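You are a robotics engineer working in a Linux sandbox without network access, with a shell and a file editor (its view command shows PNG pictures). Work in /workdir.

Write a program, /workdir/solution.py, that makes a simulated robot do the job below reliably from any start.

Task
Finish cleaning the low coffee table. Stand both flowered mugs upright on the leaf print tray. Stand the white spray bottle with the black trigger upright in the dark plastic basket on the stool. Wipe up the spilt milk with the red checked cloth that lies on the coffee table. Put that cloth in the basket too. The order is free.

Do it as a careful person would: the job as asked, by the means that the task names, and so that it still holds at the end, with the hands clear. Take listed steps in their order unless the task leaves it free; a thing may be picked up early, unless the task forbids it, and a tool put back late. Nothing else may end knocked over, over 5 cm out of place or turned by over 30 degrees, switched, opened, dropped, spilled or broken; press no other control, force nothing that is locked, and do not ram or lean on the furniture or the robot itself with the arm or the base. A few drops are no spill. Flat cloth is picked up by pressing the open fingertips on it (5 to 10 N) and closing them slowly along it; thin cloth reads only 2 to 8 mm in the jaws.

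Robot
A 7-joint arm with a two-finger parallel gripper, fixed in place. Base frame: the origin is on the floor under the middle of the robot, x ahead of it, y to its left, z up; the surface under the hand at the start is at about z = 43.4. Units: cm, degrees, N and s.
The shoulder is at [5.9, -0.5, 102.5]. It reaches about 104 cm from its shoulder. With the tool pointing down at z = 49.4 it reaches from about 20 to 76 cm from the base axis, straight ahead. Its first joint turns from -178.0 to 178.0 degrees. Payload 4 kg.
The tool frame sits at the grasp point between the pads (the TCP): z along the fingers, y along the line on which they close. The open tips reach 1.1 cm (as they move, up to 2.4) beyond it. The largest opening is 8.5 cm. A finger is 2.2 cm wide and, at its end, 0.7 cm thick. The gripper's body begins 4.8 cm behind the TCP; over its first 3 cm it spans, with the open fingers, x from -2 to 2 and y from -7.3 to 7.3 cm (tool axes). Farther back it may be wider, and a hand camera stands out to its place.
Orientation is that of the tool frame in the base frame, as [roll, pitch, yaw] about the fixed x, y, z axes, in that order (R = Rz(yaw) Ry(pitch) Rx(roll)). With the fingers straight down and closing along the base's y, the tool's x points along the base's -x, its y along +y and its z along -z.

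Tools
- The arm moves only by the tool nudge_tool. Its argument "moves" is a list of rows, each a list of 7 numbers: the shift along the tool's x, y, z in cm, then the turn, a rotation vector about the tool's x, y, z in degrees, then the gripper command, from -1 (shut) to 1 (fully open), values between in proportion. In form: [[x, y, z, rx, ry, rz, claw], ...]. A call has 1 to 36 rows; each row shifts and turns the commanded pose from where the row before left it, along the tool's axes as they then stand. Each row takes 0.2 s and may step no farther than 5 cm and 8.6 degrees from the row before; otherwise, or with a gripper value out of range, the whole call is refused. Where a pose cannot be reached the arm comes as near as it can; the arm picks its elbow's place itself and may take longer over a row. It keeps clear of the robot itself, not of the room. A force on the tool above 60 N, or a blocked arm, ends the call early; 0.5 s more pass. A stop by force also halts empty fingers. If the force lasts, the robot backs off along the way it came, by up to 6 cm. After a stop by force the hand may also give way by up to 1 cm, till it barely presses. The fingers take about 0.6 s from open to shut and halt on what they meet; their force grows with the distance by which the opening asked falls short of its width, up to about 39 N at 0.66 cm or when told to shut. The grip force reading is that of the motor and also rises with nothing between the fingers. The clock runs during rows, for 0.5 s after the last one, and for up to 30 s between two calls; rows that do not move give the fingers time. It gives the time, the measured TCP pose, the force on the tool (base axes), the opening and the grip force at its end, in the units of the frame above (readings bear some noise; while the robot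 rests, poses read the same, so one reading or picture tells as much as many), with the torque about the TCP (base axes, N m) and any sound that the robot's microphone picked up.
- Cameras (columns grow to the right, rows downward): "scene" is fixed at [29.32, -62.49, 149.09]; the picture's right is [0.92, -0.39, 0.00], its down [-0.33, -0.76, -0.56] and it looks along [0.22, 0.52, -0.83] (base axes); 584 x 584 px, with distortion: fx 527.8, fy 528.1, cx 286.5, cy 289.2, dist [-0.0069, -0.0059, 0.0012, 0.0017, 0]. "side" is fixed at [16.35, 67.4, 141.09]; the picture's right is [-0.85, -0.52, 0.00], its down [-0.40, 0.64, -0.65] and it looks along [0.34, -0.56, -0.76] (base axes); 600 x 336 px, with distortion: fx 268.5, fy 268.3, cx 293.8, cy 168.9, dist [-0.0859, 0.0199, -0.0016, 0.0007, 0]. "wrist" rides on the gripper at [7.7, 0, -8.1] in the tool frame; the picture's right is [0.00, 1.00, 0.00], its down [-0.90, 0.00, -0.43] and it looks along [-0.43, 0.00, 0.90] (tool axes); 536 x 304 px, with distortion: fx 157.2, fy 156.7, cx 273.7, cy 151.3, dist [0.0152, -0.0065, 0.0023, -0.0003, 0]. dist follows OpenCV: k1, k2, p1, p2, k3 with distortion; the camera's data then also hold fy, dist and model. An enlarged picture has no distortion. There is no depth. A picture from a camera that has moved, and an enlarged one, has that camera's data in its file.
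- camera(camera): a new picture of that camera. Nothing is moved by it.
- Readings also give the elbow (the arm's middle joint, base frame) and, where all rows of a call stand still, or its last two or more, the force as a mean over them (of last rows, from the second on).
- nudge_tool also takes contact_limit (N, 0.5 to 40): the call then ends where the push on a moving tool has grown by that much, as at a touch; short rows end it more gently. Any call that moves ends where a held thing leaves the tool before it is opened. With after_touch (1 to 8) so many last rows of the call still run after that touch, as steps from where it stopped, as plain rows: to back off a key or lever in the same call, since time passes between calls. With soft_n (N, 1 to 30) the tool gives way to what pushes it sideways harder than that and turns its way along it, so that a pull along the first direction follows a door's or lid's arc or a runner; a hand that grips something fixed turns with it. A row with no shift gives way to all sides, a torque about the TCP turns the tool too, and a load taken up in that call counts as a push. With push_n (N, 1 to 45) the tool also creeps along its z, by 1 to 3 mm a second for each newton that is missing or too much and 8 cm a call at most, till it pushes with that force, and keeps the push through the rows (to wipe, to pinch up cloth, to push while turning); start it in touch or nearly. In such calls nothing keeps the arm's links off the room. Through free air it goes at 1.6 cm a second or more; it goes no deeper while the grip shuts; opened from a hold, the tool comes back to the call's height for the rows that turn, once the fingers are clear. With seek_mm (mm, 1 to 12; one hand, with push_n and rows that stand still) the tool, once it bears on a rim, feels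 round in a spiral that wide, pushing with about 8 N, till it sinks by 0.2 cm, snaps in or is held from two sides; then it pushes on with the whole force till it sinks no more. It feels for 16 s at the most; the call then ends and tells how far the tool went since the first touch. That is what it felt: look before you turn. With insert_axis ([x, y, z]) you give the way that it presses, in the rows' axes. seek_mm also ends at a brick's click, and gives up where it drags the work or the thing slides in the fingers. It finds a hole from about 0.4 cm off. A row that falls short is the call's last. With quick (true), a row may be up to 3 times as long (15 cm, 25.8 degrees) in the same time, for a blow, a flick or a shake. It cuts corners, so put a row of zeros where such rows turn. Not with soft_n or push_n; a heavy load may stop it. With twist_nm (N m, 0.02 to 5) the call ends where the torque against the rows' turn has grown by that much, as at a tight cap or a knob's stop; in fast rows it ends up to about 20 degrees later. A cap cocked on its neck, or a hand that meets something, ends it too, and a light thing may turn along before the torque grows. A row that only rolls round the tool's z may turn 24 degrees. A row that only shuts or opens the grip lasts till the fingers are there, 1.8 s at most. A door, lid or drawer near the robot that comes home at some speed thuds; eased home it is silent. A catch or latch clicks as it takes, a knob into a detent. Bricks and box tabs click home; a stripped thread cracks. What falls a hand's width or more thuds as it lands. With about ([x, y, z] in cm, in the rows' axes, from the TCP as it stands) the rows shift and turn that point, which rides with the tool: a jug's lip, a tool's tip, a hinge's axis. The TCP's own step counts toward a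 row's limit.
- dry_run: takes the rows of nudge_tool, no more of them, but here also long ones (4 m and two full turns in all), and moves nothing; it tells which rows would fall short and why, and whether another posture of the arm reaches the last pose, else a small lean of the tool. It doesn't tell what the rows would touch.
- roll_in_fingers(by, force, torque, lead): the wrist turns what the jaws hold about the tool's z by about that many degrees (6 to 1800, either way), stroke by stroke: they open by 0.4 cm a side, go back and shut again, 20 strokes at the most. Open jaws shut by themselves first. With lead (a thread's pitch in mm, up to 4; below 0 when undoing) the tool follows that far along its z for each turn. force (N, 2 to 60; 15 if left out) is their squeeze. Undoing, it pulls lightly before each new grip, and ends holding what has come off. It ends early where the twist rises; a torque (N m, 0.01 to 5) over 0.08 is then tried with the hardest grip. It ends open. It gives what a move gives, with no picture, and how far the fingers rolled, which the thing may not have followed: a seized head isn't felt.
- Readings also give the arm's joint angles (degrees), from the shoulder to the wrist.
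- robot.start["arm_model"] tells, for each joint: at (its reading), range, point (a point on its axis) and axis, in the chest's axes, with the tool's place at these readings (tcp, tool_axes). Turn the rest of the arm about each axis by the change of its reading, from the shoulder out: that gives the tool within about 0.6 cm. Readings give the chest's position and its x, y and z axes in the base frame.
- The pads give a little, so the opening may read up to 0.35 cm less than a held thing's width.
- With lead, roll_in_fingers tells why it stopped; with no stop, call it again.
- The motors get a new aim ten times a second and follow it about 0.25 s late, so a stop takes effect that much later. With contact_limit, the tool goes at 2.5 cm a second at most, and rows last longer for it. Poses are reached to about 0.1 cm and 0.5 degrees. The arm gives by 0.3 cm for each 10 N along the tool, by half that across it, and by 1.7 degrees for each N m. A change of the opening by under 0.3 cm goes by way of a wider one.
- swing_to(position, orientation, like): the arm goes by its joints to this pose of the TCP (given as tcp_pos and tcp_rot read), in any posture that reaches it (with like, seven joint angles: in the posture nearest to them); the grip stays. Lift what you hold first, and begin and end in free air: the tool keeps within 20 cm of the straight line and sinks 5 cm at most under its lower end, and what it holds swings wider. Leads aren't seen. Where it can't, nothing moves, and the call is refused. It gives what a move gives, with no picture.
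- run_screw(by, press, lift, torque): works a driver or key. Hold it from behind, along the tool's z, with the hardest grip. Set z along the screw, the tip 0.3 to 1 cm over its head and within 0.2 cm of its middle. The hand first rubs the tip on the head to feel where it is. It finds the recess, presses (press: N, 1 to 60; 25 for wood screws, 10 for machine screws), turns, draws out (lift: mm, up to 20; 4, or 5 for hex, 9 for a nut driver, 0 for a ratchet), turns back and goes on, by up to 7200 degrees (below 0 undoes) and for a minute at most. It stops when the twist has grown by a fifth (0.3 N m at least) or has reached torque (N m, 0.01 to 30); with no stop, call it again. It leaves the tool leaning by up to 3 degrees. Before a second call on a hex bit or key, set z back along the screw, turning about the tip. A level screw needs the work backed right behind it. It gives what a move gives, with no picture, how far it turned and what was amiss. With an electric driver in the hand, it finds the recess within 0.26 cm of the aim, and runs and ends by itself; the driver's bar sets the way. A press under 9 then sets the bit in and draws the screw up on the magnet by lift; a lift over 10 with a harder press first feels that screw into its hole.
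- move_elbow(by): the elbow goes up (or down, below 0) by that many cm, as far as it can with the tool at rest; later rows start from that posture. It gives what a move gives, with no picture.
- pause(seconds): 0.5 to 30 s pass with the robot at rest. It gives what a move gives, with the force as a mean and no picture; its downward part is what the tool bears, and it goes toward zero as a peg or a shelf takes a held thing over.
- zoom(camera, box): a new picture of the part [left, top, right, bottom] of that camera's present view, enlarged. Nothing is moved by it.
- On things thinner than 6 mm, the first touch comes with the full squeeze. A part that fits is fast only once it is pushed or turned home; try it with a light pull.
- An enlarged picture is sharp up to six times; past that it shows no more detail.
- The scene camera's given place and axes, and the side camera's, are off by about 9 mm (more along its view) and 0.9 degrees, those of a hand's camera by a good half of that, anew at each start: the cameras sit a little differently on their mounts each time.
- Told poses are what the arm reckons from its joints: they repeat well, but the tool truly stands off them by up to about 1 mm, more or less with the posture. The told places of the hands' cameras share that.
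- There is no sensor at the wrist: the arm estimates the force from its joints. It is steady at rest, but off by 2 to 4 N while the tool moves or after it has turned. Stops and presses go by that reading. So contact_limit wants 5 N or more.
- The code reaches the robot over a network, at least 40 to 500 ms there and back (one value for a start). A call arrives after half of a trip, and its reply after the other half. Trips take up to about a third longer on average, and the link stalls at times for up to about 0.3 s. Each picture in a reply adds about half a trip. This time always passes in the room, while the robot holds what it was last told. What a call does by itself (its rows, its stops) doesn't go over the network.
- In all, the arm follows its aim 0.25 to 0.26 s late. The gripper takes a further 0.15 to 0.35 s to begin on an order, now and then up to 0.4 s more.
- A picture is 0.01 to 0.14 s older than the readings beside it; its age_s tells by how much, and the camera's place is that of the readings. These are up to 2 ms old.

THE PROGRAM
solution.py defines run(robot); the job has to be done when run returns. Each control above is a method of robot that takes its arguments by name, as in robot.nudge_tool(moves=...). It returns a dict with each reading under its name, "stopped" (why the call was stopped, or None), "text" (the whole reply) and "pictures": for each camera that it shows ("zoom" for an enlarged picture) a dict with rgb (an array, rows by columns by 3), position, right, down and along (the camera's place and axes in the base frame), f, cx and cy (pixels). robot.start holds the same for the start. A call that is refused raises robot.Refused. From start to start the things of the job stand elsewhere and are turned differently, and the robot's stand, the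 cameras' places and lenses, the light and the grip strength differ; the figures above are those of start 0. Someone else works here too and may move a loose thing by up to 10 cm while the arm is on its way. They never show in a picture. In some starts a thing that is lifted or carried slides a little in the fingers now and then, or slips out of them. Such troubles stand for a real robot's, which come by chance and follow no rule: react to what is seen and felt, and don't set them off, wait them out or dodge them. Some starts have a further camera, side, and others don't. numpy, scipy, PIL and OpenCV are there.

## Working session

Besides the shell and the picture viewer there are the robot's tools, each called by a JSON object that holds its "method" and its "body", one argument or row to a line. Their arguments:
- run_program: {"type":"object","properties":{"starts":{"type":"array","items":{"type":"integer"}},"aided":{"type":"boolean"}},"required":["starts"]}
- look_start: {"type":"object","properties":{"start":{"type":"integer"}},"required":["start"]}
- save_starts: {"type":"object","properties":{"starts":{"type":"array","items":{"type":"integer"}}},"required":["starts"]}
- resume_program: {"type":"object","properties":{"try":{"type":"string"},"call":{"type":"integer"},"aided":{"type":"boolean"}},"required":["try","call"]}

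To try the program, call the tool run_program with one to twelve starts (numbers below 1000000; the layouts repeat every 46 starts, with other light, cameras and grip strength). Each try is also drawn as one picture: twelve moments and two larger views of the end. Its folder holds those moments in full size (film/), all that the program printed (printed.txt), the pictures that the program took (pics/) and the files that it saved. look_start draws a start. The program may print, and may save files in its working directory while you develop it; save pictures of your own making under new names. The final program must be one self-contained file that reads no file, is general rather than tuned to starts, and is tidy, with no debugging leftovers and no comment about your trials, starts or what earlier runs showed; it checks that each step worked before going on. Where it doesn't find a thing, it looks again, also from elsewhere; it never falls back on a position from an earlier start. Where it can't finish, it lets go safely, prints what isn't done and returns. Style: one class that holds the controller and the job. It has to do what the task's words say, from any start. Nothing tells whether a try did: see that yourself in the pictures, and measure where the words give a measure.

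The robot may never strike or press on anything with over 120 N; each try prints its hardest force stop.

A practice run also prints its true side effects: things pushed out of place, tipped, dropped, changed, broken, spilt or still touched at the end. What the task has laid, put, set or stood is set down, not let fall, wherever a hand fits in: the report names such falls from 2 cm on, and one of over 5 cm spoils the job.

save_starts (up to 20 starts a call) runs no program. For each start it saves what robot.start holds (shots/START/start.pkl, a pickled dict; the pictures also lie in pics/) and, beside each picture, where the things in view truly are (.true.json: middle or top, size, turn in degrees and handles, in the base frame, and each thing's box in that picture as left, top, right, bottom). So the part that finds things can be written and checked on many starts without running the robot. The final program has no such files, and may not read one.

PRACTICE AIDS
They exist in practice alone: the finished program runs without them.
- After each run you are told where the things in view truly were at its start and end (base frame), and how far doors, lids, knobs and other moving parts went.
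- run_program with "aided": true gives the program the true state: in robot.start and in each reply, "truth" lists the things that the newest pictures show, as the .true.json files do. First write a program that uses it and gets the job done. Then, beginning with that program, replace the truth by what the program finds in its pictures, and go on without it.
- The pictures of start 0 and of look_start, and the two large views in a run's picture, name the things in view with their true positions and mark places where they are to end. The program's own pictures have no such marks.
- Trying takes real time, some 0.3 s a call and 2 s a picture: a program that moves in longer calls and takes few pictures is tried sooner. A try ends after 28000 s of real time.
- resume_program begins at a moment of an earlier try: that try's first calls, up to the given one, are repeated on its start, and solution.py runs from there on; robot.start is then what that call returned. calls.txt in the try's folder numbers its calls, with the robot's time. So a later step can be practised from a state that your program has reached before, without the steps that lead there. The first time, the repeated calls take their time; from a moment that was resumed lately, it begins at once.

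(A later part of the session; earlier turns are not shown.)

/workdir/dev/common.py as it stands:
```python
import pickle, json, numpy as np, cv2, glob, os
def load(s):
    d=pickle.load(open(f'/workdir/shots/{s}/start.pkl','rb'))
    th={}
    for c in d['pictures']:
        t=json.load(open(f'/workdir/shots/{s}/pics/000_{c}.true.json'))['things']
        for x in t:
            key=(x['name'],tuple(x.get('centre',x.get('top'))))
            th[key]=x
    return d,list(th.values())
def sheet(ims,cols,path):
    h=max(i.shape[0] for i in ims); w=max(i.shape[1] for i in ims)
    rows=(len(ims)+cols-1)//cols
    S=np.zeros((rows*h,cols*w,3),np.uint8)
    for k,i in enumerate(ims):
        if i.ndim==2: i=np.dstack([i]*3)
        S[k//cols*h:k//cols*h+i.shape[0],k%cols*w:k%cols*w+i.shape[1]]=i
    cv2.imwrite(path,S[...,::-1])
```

View /workdir/dev/s0.png

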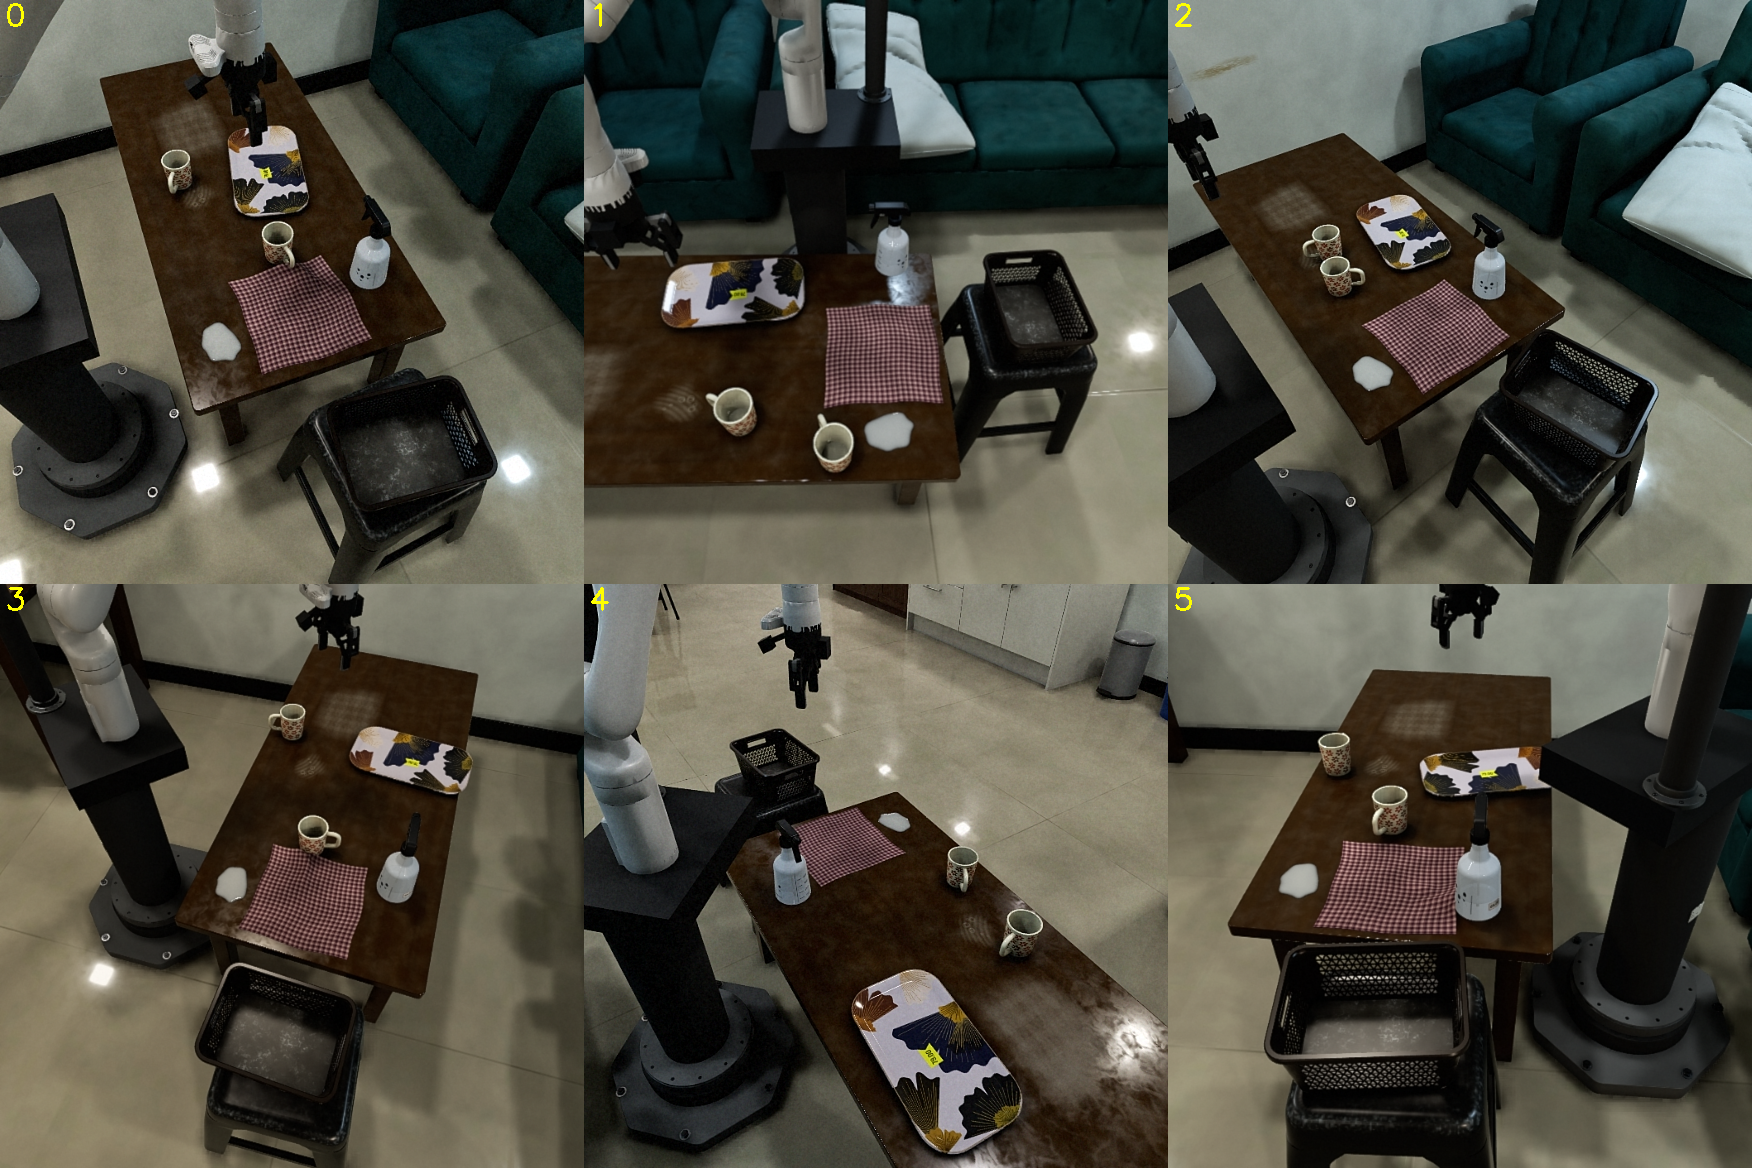

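View /workdir/dev/s1.png

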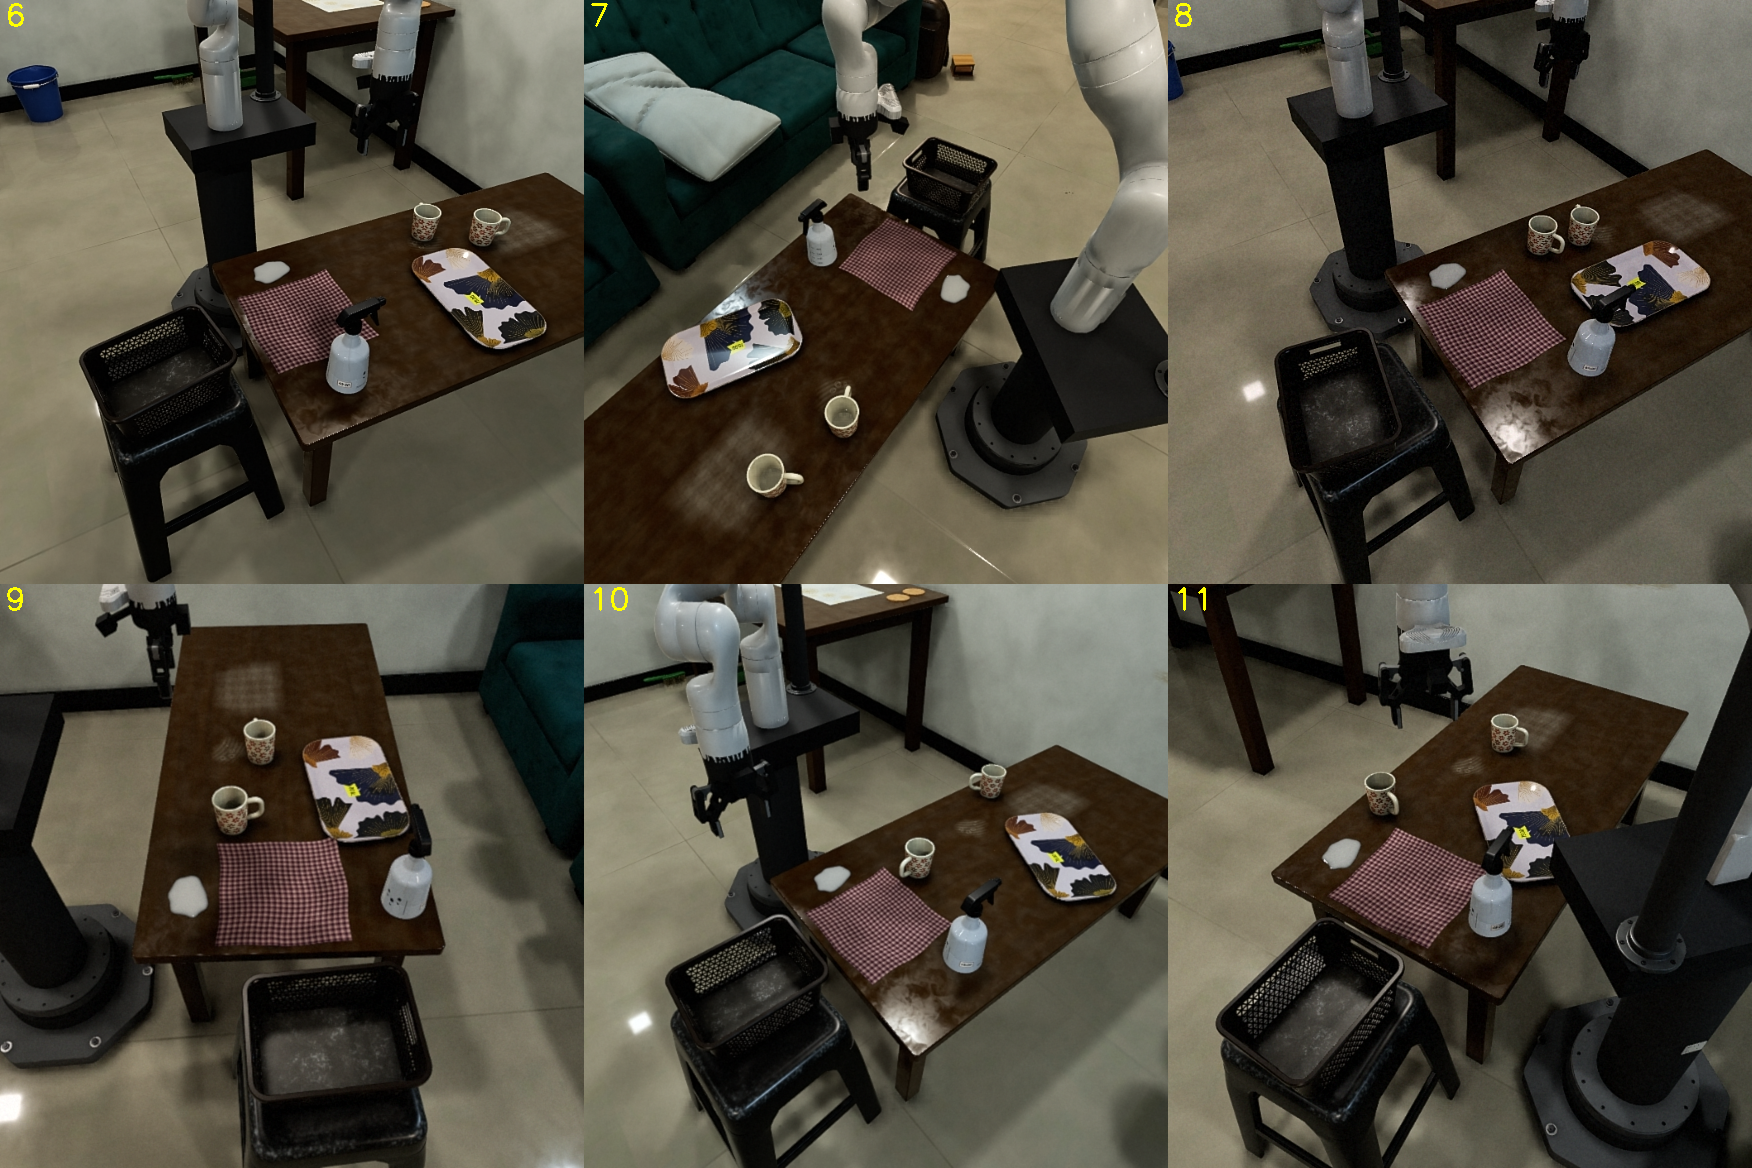

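View /workdir/dev/s3.png

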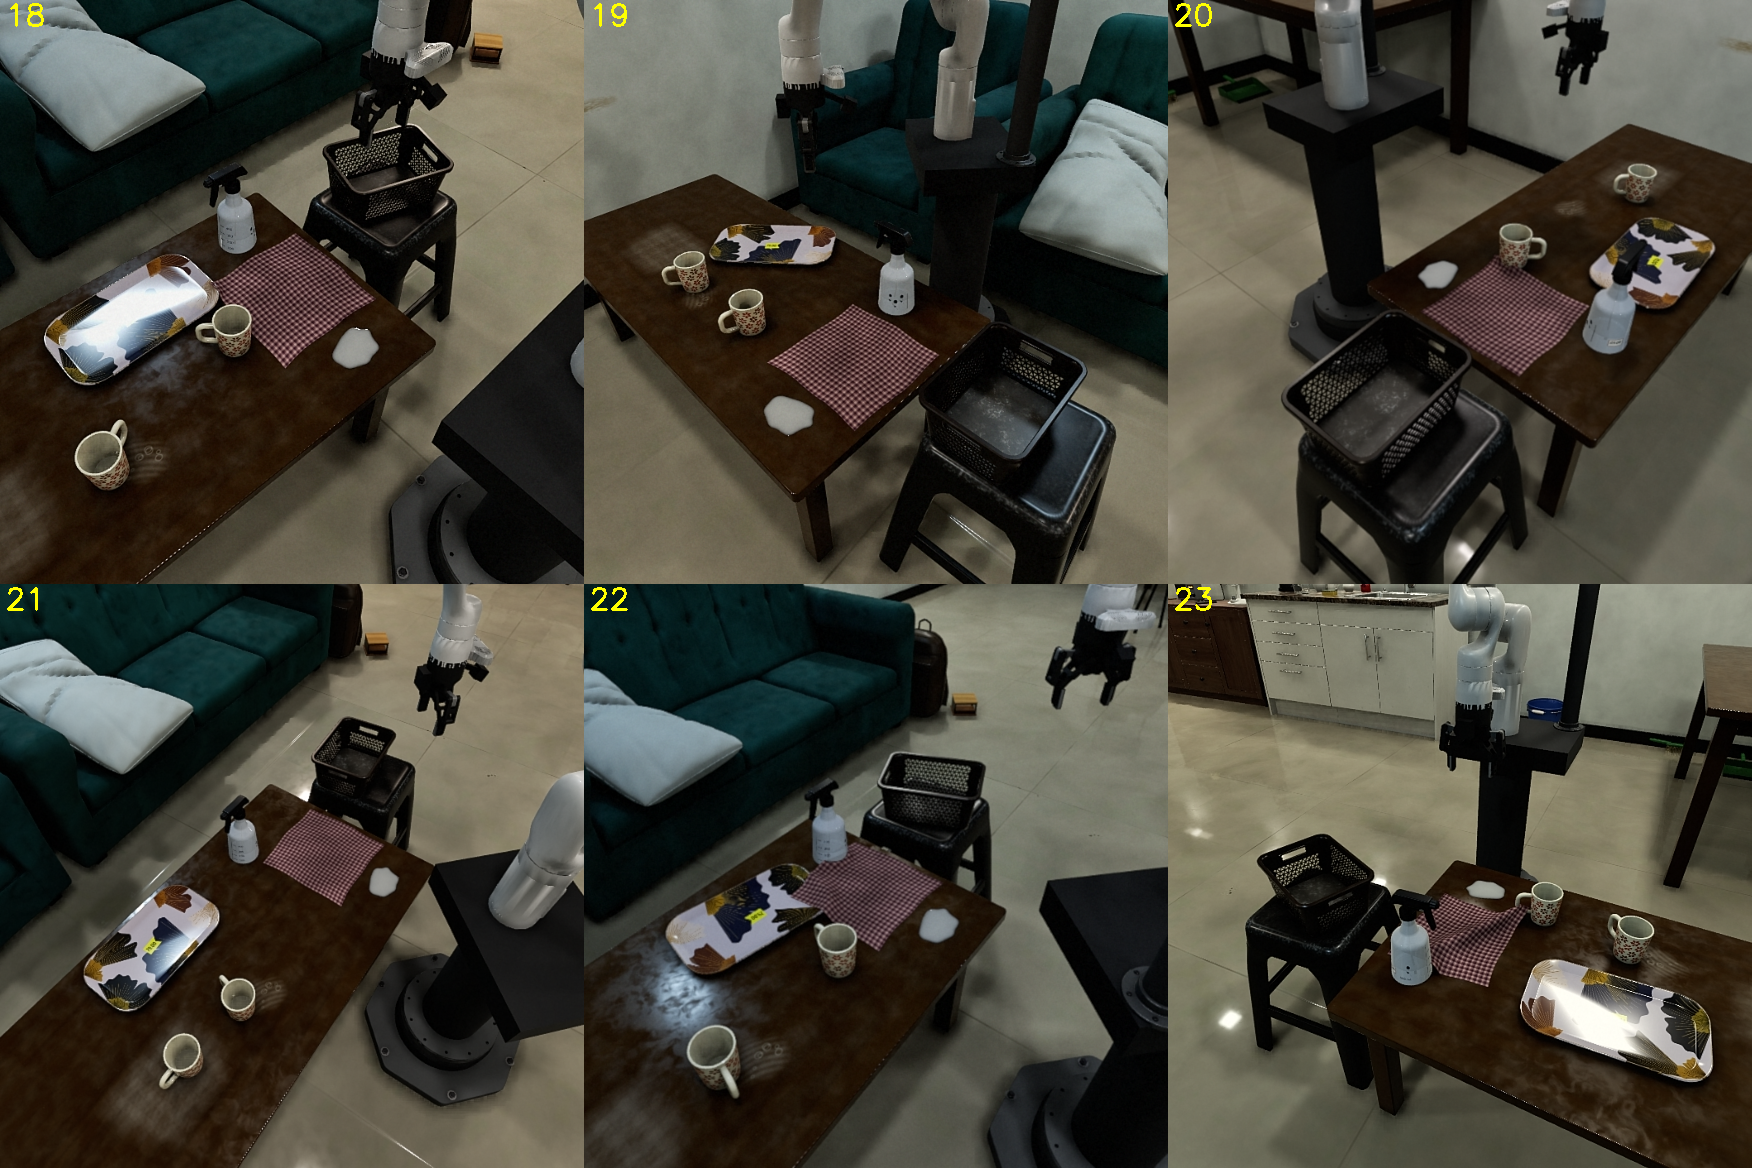

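```bash
cd /workdir && cat > dev/base.py <<'E'
import numpy as np, cv2, pickle
from scipy.spatial.transform import Rotation as Rot
SH=np.array([6.,0.,102.5])
def frame(heading,lean=0.):
    h=np.radians(heading)
    R=np.array([[np.cos(h),np.sin(h),0],[np.sin(h),-np.cos(h),0],[0,0,-1.]]).T
    return R@Rot.from_euler('y',lean,degrees=True).as_matrix()
def proj(p,P):
    d=np.asarray(P,float)-p['position']
    z=d@p['along'];x=d@p['right']/z;y=d@p['down']/z
    k1,k2,p1,p2,k3=p.get('dist',np.zeros(5))
    r=x*x+y*y;s=1+k1*r+k2*r*r+k3*r**3
    return np.stack([p['f']*(x*s+2*p1*x*y+p2*(r+2*x*x))+p['cx'],p.get('fy',p['f'])*(y*s+p1*(r+2*y*y)+2*p2*x*y)+p['cy']],-1)
class B:
    def __init__(s,robot):
        s.r=robot;s.last=robot.start;s.claw=1. if robot.start['gripper_width']>8.3 else -1.
    def take(s,o,tag=''):
        s.last=o
        print(tag,'t',o['time'],o['tcp_pos'],o['tcp_rot'],'F',o['force'],'w',o['gripper_width'],o['gripper_force'],'j',o['joint angles'],'stop',o['stopped'],list(o.get('pictures',{})),o.get('sound',''))
        return o
    @property
    def p(s): return np.array(s.last['tcp_pos'],float)
    @property
    def R(s): return Rot.from_euler('xyz',s.last['tcp_rot'],degrees=True).as_matrix()
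    def go(s,p,R=None,claw=None,step=4.,tag='go',**kw):
        if claw is not None: s.claw=claw
        p0,R0=s.p,s.R
        R=R0 if R is None else R
        p=np.array(p,float)
        rv=Rot.from_matrix(R0.T@R).as_rotvec()
        n=int(max(1,np.ceil(np.linalg.norm(p-p0)/step),np.ceil(np.degrees(np.linalg.norm(rv))/8)))
        rows=[]
        for i in range(n):
            Ri=R0@Rot.from_rotvec(rv*i/n).as_matrix()
            rows.append([*map(float,Ri.T@(p-p0)/n),*map(float,np.degrees(rv)/n),s.claw])
        for i in range(0,n,36):
            o=s.take(s.r.nudge_tool(moves=rows[i:i+36],**kw),tag)
            if o['stopped']: break
        return o
    def swing(s,p,R,like=None):
        kw={} if like is None else dict(like=like)
        return s.take(s.r.swing_to(position=list(map(float,p)),orientation=list(map(float,Rot.from_matrix(R).as_euler('xyz',degrees=True))),**kw),'swing')
    def wcam(s):
        w=dict(s.r.start['pictures']['wrist']) if not hasattr(s,'w0') else dict(s.w0)
        R0=Rot.from_euler('xyz',s.r.start['tcp_rot'],degrees=True).as_matrix();p0=np.array(s.r.start['tcp_pos'])
        M=s.R@R0.T
        w['position']=M@(w['position']-p0)+s.p
        for k in('right','down','along'): w[k]=M@w[k]
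        return w
    def zoom(s,cam,P,rad):
        c=s.wcam() if cam=='wrist' else s.r.start['pictures'][cam]
        P=np.array(P,float)
        u=proj(c,P);r=rad*c['f']/((P-c['position'])@c['along'])
        H,W=c['rgb'].shape[:2]
        box=[int(max(0,u[0]-r)),int(max(0,u[1]-r)),int(min(W,u[0]+r)),int(min(H,u[1]+r))]
        try: o=s.r.zoom(camera=cam,box=box)
        except s.r.Refused as e:
            print('refused',e);return
        z=o['pictures']['zoom'];print('zoom',cam,box,z['rgb'].shape,z['f'],z['cx'],z['cy'],o.get('time'))
        return o
E
cat dev/base.py > solution.py; cat >> solution.py <<'E'
def run(robot):
    b=B(robot)
    T=robot.start['truth']
    print(T)
    get=lambda n:[t for t in T if t['name']==n]
    mugs=get('flowered mug');bot=get('spray bottle')[0];bas=[t for t in get('plastic basket') if 'centre' in t][0];tray=get('leaf print tray')[0]
    o=b.zoom('scene',b.p+[0,0,12],20);print(o.keys(),o['text'],o['pictures']['zoom'].keys())
    b.zoom('side',b.p+[0,0,12],20)
    b.zoom('scene',np.array(bot['centre'])+[0,0,2],14)
    b.zoom('scene',mugs[0]['centre'],9)
    o=b.swing([50,10,85],frame(12,25),like=[12,30,0,90,0,40,0]);print(o['text'])
    o=robot.camera(camera='wrist');print(o['text'])
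    def over(P,h,lean=25.5,dh=0):
        hd=np.degrees(np.arctan2(P[1],P[0]-6))+dh
        R=frame(hd,lean)
        o=b.go(np.array([P[0],P[1],h])-R@[7.7,0,-8.1],R)
        return o
    o=over(mugs[0]['centre'],82);print(o['text'])
    b.zoom('wrist',mugs[0]['centre'],12)
    c=tray.get('top',tray.get('centre'))
    over(c,82);b.zoom('wrist',c,22)
    over(bot['centre'],90);b.zoom('wrist',bot['centre'],14)
    over(bas['centre'],86);b.zoom('wrist',bas['centre'],26)
    over([37,-5],82);b.zoom('wrist',[37,-5,43.4],14)
    b.go([55,-5,70],frame(0,25))
    b.go([60,-2,58],frame(0,65));b.zoom('wrist',np.array(bot['centre'])+[0,0,3],16)
    b.zoom('scene',b.p-b.R[:,2]*10,20)
    b.zoom('side',b.p-b.R[:,2]*10,20)
    print(robot.dry_run(moves=[[0,0,60,0,0,0,1]]))
E
```

```text
(no output)
```

{"method": "run_program", "body": {
  "starts": [0],
  "aided": true
}}

```text
start 0: the program ran to its end; ended at 38 s after 22 calls; force stops 0; side effects: none; picture: runs/003_start0/film.png
truly, at the start (base frame, cm): flowered mug middle [43.1, 44.7, 47.7], turned -122.0 degrees; leaf print tray top [67.6, 40.9, 43.7], turned 75.0 degrees; flowered mug middle [59.5, 10.6, 47.7], turned -82.0 degrees; spray bottle middle [77.0, -1.7, 52.0], turned -90.0 degrees; plastic basket top [61.4, -43.3, 45.3], turned 81.0 degrees; checked cloth middle [57.4, -4.4, 43.7], its own corners [[44.9, 9.5, 43.5], [43.6, -16.2, 43.5], [69.6, -17.7, 43.5], [69.0, 8.3, 43.5]], 98% lying open; plastic basket middle [61.4, -43.3, 50.7], turned 81.0 degrees; black spray nozzle middle [77.0, 4.2, 64.0], turned to 90.0 degrees (shut 0.0, open 90.0); spray head middle [77.0, -0.9, 54.6], turned -90.0 degrees; black spray trigger middle [77.0, 3.1, 60.6], turned to -0.0 degrees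 (shut 0.0, open 22.0)
truly, at the end (base frame, cm): flowered mug middle [43.1, 44.7, 47.7], turned -122.0 degrees; leaf print tray top [67.6, 40.9, 43.7], turned 75.0 degrees; flowered mug middle [59.5, 10.6, 47.7], turned -82.0 degrees; spray bottle middle [77.0, -1.7, 52.0], turned -90.0 degrees; plastic basket top [61.4, -43.3, 45.3], turned 81.0 degrees; checked cloth middle [57.4, -4.4, 43.7], its own corners [[44.9, 9.5, 43.5], [43.6, -16.2, 43.5], [69.6, -17.7, 43.5], [69.0, 8.3, 43.5]], 98% lying open; plastic basket middle [61.4, -43.3, 50.7], turned 81.0 degrees; spray head middle [77.0, -0.9, 54.6], turned -90.0 degrees; black spray trigger middle [77.0, 3.1, 60.6], turned to -0.0 degrees (shut 0.0, open 22.0); black spray nozzle middle [77.0, 4.2, 64.0], turned to 90.0 degrees (shut 0.0, open 90.0)
truly, parts that move: black spray nozzle turns from 0 (shut) to 90 (open) degrees: 90 at the start, 90 to 90 on the way, 90 at the end; black spray trigger turns from 0 (shut) to 22 (open) degrees: -0 at the start, -0 to -0 on the way, -0 at the end
 -0.1] F [-6.5, -1.3, 6.0] w 8.51 0.1 j [-12.8, 50.8, -6.8, 122.5, -5.1, -18.0, 14.7] stop None [] 
go t 35.0 [60.03, -1.93, 57.97] [-179.7, -65.2, 0.2] F [-5.7, -2.8, 6.5] w 8.51 0.0 j [-16.3, 97.3, -10.2, 114.0, 11.7, -93.1, 17.5] stop None [] 
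zoom wrist [167, 0, 378, 206] (306, 536, 3) 233.3 269.6 225.1 None
zoom scene [169, 171, 364, 366] (584, 584, 3) 1578.5 352.1 354.2 None
zoom side [261, 103, 359, 201] (332, 600, 3) 901.4 245.0 223.3 None
{'stopped': None, 'text': 'would fall short: row 1 (row 1: joint 2 at its end (1 is at the shoulder); short by 25.5 cm and 0.0 degrees; no clear posture reaches the last pose from here)', 'would fall short': 'row 1 (row 1: joint 2 at its end (1 is at the shoulder); short by 25.5 cm and 0.0 degrees; no clear posture reaches the last pose from here)', 'truth': [{'name': 'flowered mug', 'centre': [43.1, 44.7, 47.7], 'size': [11.2, 7.3, 8.5], 'yaw': -122.0, 'tilt': 0, 'foot_top_z': [43.4, 51.9], 'handles': [[40.5, 40.6, 48.2]]}, {'name': 'leaf print tray', 'top': [67.6, 40.9, 43.7], 'size': [27.0, 13.6], 'yaw': 75.0}, {'name': 'flowered mug', 'centre': [59.5, 10.6, 47.7], 'size': [11.2, 7.3, 8.5], 'yaw': -82.0, 'tilt': 0, 'foot_top_z': [43.4, 51.9], 'handles': [[60.1, 5.7, 48.2]]}, {'name': 'spray bottle', 'centre': [77.0, -1.7, 52.0], 'size': [8.8, 8.8, 17.2], 'yaw': -90.0, 'tilt': 0, 'foot_top_z': [43.4, 60.6]}, {'name': 'plastic basket', 'top': [61.4, -43.3, 45.3], 'size': [14.6, 21.4], 'yaw': 81.0}, {'name': 'checked cloth', 'centre': [57.4, -4.4, 43.7], 'corners': [[69.0, 8.3, 43.5], [44.9, 9.5, 43.5], [43.6, -16.2, 43.5], [69.6, -17.7, 43.5]], 'top_z': 46.7, 'own_corners': [[44.9, 9.5, 43.5], [43.6, -16.2, 43.5], [69.6, -17.7, 43.5], [69.0, 8.3, 43.5]], 'lies_open': 0.98}, {'name': 'plastic basket', 'centre': [61.4, -43.3, 50.7], 'size': [19.6, 26.4, 11.5], 'yaw': 81.0, 'tilt': 0, 'foot_top_z': [45.0, 56.5], 'handles': [[73.9, -45.3, 55.8], [48.9, -41.3, 55.8]]}, {'name': 'spray head', 'centre': [77.0, -0.9, 54.6], 'size': [8.9, 3.4, 20.8], 'yaw': -90.0, 'tilt': 0, 'foot_top_z':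 [44.2, 65.0]}, {'name': 'black spray trigger', 'centre': [77.0, 3.1, 60.6], 'handles': [[77.0, 3.7, 59.7]], 'moves': 'turns', 'axis': [-1.0, 0.0, 0.0], 'pivot': [77.0, 2.4, 63.3], 'now': -0.0, 'shut_open': [0.0, 22.0]}, {'name': 'black spray nozzle', 'centre': [77.0, 4.2, 64.0], 'handles': [[77.0, 4.2, 64.0]], 'moves': 'turns', 'axis': [0.0, 1.0, 0.0], 'pivot': [77.0, 4.1, 64.0], 'now': 90.0, 'shut_open': [0.0, 90.0]}], 'pictures': {}}
```

```bash
cd /workdir; ls runs/003_start0 runs/003_start0/pics; tail -n +2 runs/003_start0/printed.txt | cut -c1-400 | head -70; cat runs/003_start0/calls.txt | cut -c1-150 | head -8; cd dev; python3 -c "
from common import *
fs=sorted(glob.glob('../runs/003_start0/pics/*zoom*.png'))
print(fs)
ims=[cv2.imread(f)[...,::-1] for f in fs]
sheet([i for i in ims if i.shape[0]>400],3,'a.png')
sheet([i for i in ims if i.shape[0]<400],3,'b.png')
"
```

```text
runs/003_start0:
calls.txt
film
film.png
pics
printed.txt
solution.py

runs/003_start0/pics:
000_scene.json
000_scene.png
000_side.json
000_side.png
000_wrist.json
000_wrist.png
001_zoom.json
001_zoom.png
002_zoom.json
002_zoom.png
003_zoom.json
003_zoom.png
004_zoom.json
004_zoom.png
007_wrist.json
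007_wrist.png
009_zoom.json
009_zoom.png
012_zoom.json
012_zoom.png
014_zoom.json
014_zoom.png
017_zoom.json
017_zoom.png
019_zoom.json
019_zoom.png
023_zoom.json
023_zoom.png
024_zoom.json
024_zoom.png
025_zoom.json
025_zoom.png
zoom scene [118, 0, 365, 195] (584, 584, 3) 1240.8 399.4 708.2 None
dict_keys(['stopped', 'text', '2.35 times; it has an f, cx and cy of its own', 'truth', 'pictures']) 2.35 times; it has an f, cx and cy of its own dict_keys(['position', 'right', 'down', 'along', 'f', 'cx', 'cy', 'age_s', 'rgb'])
zoom side [216, 18, 357, 159] (332, 600, 3) 610.9 317.5 354.3 None
zoom scene [312, 191, 434, 314] (584, 584, 3) 2505.8 -118.6 466.4 None
zoom scene [143, 148, 210, 215] (584, 584, 3) 4574.5 1248.3 1227.4 None
swing t 11.2 [49.98, 9.95, 85.05] [179.8, -25.0, 12.3] F [-5.3, -1.6, 5.3] w 8.51 0.1 j [13.6, 24.2, 0.8, 127.8, 3.5, 3.0, -4.2] stop None [] 
time: 11.2
tcp_pos: [49.98, 9.95, 85.05]
tcp_rot: [179.8, -25.0, 12.3]
force: [-5.3, -1.6, 5.3]
moment: [0.0, -0.15, -0.12]
gripper_width: 8.51
gripper_force: 0.1
joint angles: [13.6, 24.2, 0.8, 127.8, 3.5, 3.0, -4.2]
elbow: [22.9, 3.53, 140.89]
chest position: [-0.0, 0.0, 102.49]
chest axes: [[1.0, 0.0, 0.0], [0.0, 1.0, 0.0], [0.0, 0.0, 1.0]]
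taken
go t 15.1 [40.96, 42.18, 71.42] [-179.9, -25.6, 50.0] F [-4.5, 0.7, 5.9] w 8.51 0.1 j [51.4, 50.1, 1.7, 113.1, 7.6, -8.9, -8.3] stop None [] 
time: 15.1
tcp_pos: [40.96, 42.18, 71.42]
tcp_rot: [-179.9, -25.6, 50.0]
force: [-4.5, 0.7, 5.9]
moment: [-0.42, -0.1, -0.3]
gripper_width: 8.51
gripper_force: 0.1
joint angles: [51.4, 50.1, 1.7, 113.1, 7.6, -8.9, -8.3]
elbow: [26.61, 24.91, 129.39]
joints allow a turn about the tool's z of: [310.0, -310.0]
chest position: [-0.0, 0.0, 102.49]
chest axes: [[1.0, 0.0001, 0.0], [-0.0001, 1.0, 0.0], [0.0, 0.0, 1.0]]
zoom wrist [219, 97, 328, 206] (306, 536, 3) 441.0 268.4 152.9 None
go t 18.0 [64.78, 39.0, 71.31] [-179.8, -25.2, 33.8] F [-5.0, -0.8, 4.8] w 8.51 0.0 j [31.5, 60.9, -3.5, 78.1, 8.4, 15.9, -6.2] stop None [] 
zoom wrist [183, 60, 364, 241] (306, 536, 3) 266.3 268.2 155.0 None
go t 21.8 [73.32, -1.59, 79.44] [-179.7, -25.8, -1.8] F [-4.4, -0.5, 5.4] w 8.51 0.1 j [-2.8, 49.5, -2.1, 86.4, 3.9, 18.3, -3.3] stop None [] 
zoom wrist [216, 93, 331, 208] (306, 536, 3) 418.0 268.4 155.5 None
go t 25.9 [58.65, -41.3, 75.62] [-179.9, -25.5, -37.8] F [-7.1, -1.8, 5.7] w 8.51 0.1 j [-38.7, 53.0, -0.5, 87.5, 0.2, 13.9, 0.5] stop None [] 
zoom wrist [158, 36, 388, 266] (306, 536, 3) 209.9 268.7 154.2 None
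go t 29.7 [40.51, -14.37, 72.4] [179.8, -25.3, -17.1] F [-6.2, -1.8, 6.4] w 8.51 0.0 j [-30.6, 47.5, -6.6, 144.9, -1.3, -37.3, 11.2] stop None [] 
zoom wrist [186, 133, 297, 244] (306, 536, 3) 435.7 356.6 50.8 None
go t 32.6 [55.01, -4.98, 70.05] [179.7, -25.0, -0.1] F [-6.5, -1.3, 6.0] w 8.51 0.1 j [-12.8, 50.8, -6.8, 122.5, -5.1, -18.0, 14.7] stop None [] 
go t 35.0 [60.03, -1.93, 57.97] [-179.7, -65.2, 0.2] F [-5.7, -2.8, 6.5] w 8.51 0.0 j [-16.3, 97.3, -10.2, 114.0, 11.7, -93.1, 17.5] stop None [] 
zoom wrist [167, 0, 378, 206] (306, 536, 3) 233.3 269.6 225.1 None
zoom scene [169, 171, 364, 366] (584, 584, 3) 1578.5 352.1 354.2 None
zoom side [261, 103, 359, 201] (332, 600, 3) 901.4 245.0 223.3 None
{'stopped': None, 'text': 'would fall short: row 1 (row 1: joint 2 at its end (1 is at the shoulder); short by 25.5 cm and 0.0 degrees; no clear posture reaches the last pose from here)', 'would fall short': 'row 1 (row 1: joint 2 at its end (1 is at the shoulder); short by 25.5 cm and 0.0 degrees; no clear posture reaches the last pose from here)', 'truth': [{'name': 'flowered mug', 'centre': [43
1 0.2 s zoom
2 0.9 s zoom
3 1.6 s zoom
4 2.3 s zoom
5 11.2 s swing_to
6 11.7 s camera
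7 15.1 s nudge_tool
8 15.5 s zoom
['../runs/003_start0/pics/001_zoom.png', '../runs/003_start0/pics/002_zoom.png', '../runs/003_start0/pics/003_zoom.png', '../runs/003_start0/pics/004_zoom.png', '../runs/003_start0/pics/009_zoom.png', '../runs/003_start0/pics/012_zoom.png', '../runs/003_start0/pics/014_zoom.png', '../runs/003_start0/pics/017_zoom.png', '../runs/003_start0/pics/019_zoom.png', '../runs/003_start0/pics/023_zoom.png', '../runs/003_start0/pics/024_zoom.png', '../runs/003_start0/pics/025_zoom.png']
```

View /workdir/dev/a.png

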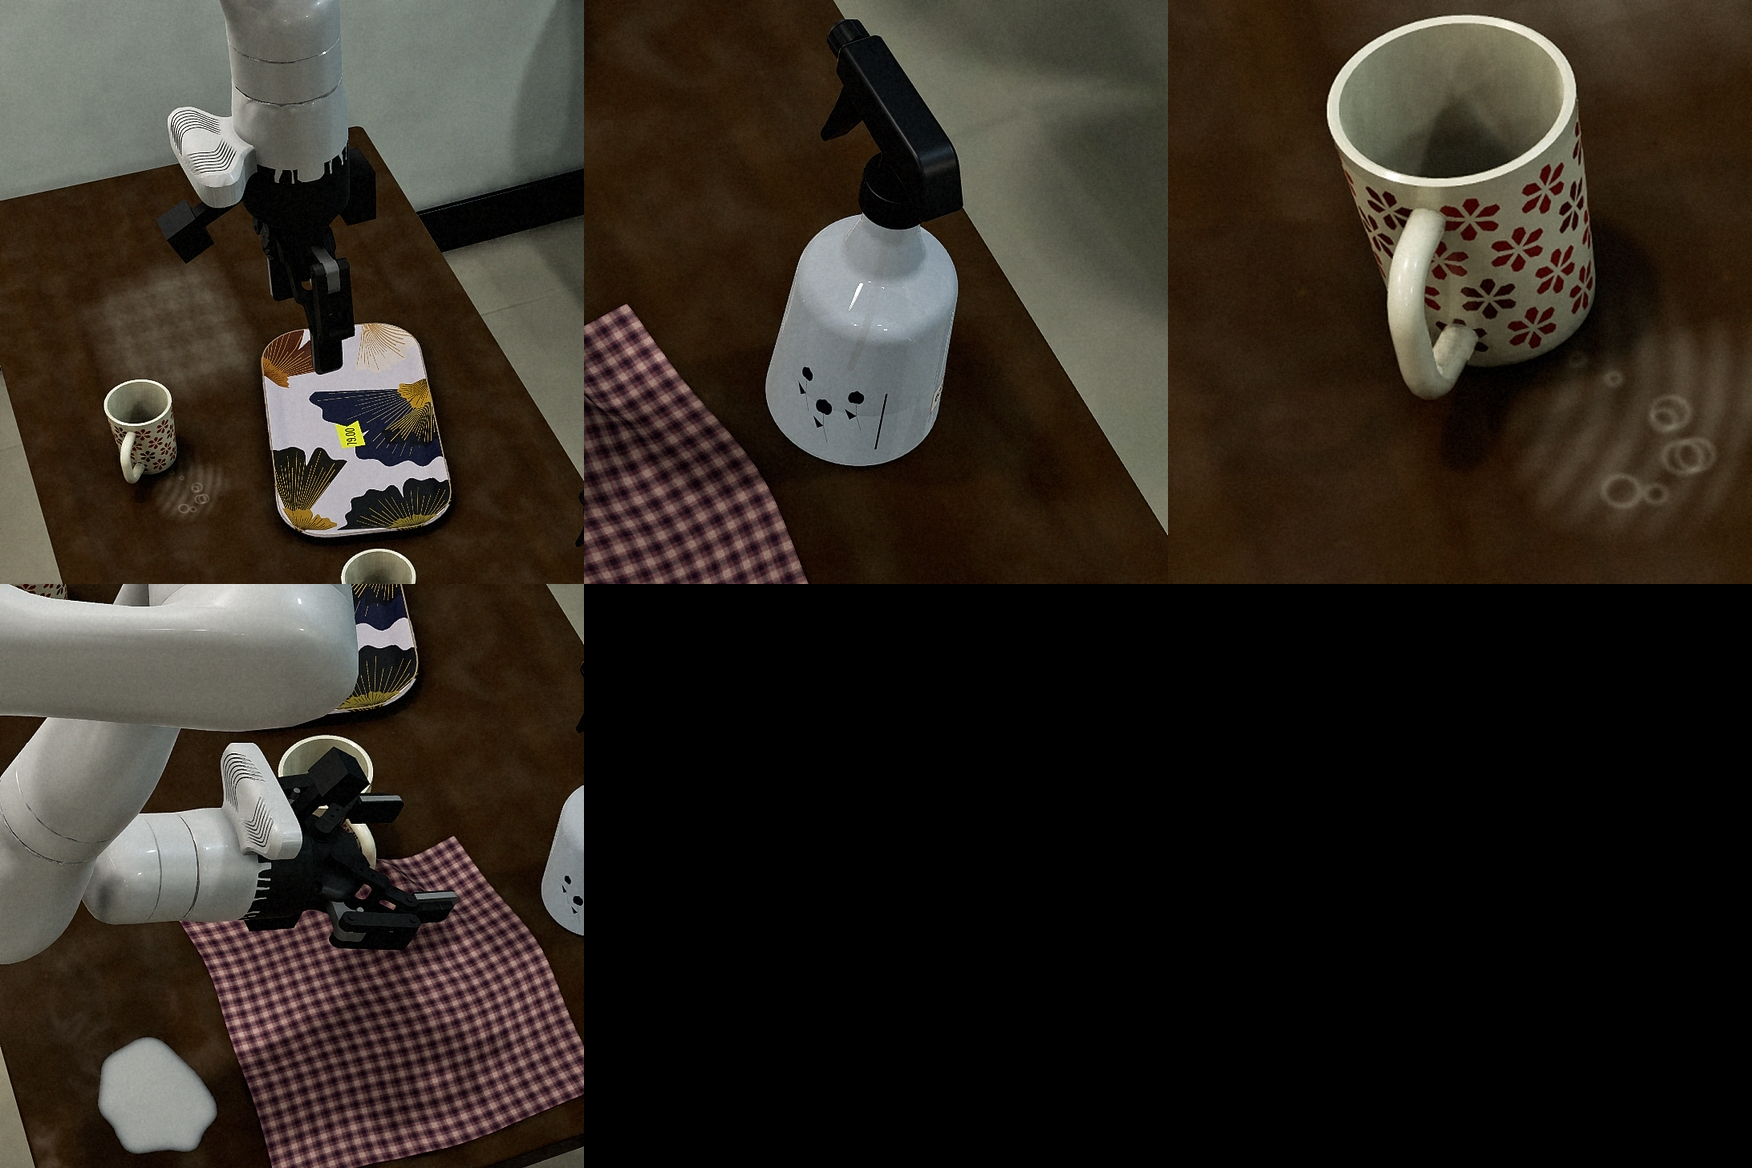

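View /workdir/dev/b.png

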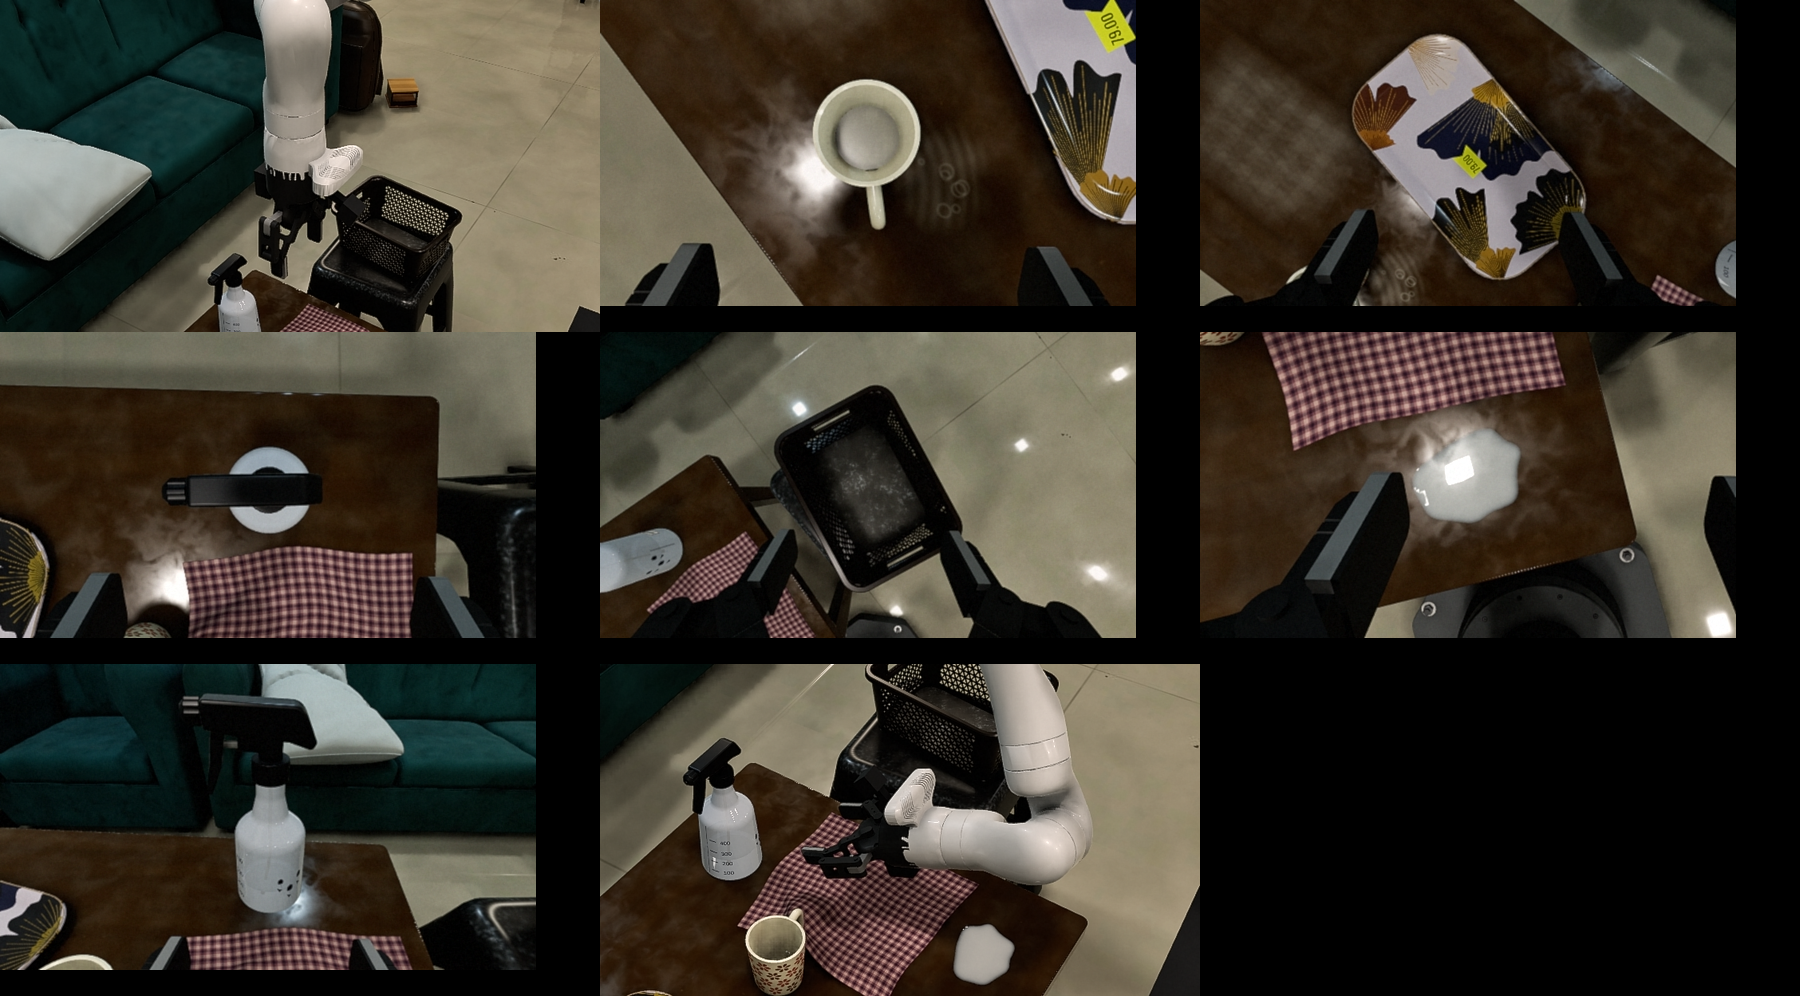

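```bash
cd /workdir/dev && cat >> common.py <<'E'
def pic(path):
    p=json.load(open(path.replace('.png','.json')))
    for k in('position','right','down','along','dist'):
        if k in p: p[k]=np.array(p[k],float)
    p['rgb']=cv2.imread(path)[...,::-1].copy()
    return p
def proj(p,P):
    d=np.asarray(P,float)-p['position']
    z=d@p['along'];x=d@p['right']/z;y=d@p['down']/z
    k1,k2,p1,p2,k3=p.get('dist',np.zeros(5))
    r=x*x+y*y;s=1+k1*r+k2*r*r+k3*r**3
    return np.stack([p['f']*(x*s+2*p1*x*y+p2*(r+2*x*x))+p['cx'],p.get('fy',p['f'])*(y*s+p1*(r+2*y*y)+2*p2*x*y)+p['cy']],-1)
def rect(p,O,U,V,ur,vr,k=25,grid=True,gamma=0.6):
    u=np.arange(ur[0],ur[1],1/k);v=np.arange(vr[1],vr[0],-1/k)
    P=np.array(O)+u[None,:,None]*np.array(U)+v[:,None,None]*np.array(V)
    q=proj(p,P).astype(np.float32)
    im=cv2.remap(p['rgb'],q[...,0],q[...,1],cv2.INTER_CUBIC)
    im=(255*(im/255.)**gamma).astype(np.uint8)
    if grid:
        for a in range(int(ur[0]),int(ur[1])+1):
            for b in range(int(vr[0]),int(vr[1])+1):
                cv2.circle(im,(int(round((a-ur[0])*k)),int(round((vr[1]-b)*k))),2 if a%5==0 and b%5==0 else 1,(255,0,0) if a%5==0 or b%5==0 else (255,255,0),-1)
    return im
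E
python3 -c "
from common import *
R='../runs/003_start0/pics/'
a=rect(pic(R+'023_zoom.png'),[77,-1.7,43.4],[0,1,0],[0,0,1],[-7,9],[-2,24])
b=rect(pic(R+'014_zoom.png'),[77,-1.7,64.5],[1,0,0],[0,1,0],[-6,6],[-8,18])
c=rect(pic(R+'009_zoom.png'),[43.1,44.7,51.9],[1,0,0],[0,1,0],[-8,8],[-10,16])
cv2.imwrite('a.png',np.hstack([a,b,c])[...,::-1])
"
cd ..; cat dev/base.py > solution.py; cat >> solution.py <<'E'
def run(robot):
    b=B(robot)
    T=robot.start['truth']
    get=lambda n:[t for t in T if t['name']==n]
    cl=get('checked cloth')[0];c=np.array(cl['centre'])
    milk=np.array([c[0]-19.5,c[1]-1,43.4])
    def rep(o):
        print([ {k:v for k,v in t.items() if k!='box'} for t in o['truth'] if 'cloth' in t['name'] or 'milk' in t['name']])
    b.swing([45,10,75],frame(0,10),like=[12,30,0,90,0,40,0])
    b.zoom('wrist',milk,14)
    b.go([c[0],c[1],48],frame(0,0))
    o=b.go([c[0],c[1],43],frame(0,0),step=.4,contact_limit=6);print(o['text'])
    rows=[[0,0,0,0,0,0,1]]*4+[[0,0,0,0,0,0,float(v)] for v in np.linspace(1,-1,16)]+[[0,0,0,0,0,0,-1]]*3
    o=b.take(robot.nudge_tool(moves=rows,push_n=8),'pinch');b.claw=-1;print(o['text'])
    rep(b.zoom('scene',b.p,24))
    robot.camera(camera='wrist')
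    b.go(b.p+[0,0,22],step=2)
    rep(b.zoom('scene',b.p-[0,0,10],24))
    robot.camera(camera='wrist')
    b.go([milk[0],milk[1],b.p[2]],step=2)
    b.go([milk[0],milk[1],50],step=1.5)
    o=b.go([milk[0],milk[1],44],step=.4,contact_limit=6);print(o['text'])
    rep(b.zoom('scene',b.p,24))
    b.go(b.p+[0,0,22],step=2)
    b.go(b.p+[15,0,0],step=2)
    rep(b.zoom('scene',milk+[5,0,5],24))
    rep(b.zoom('side',milk+[5,0,5],24))
E
```

```text
(no output)
```

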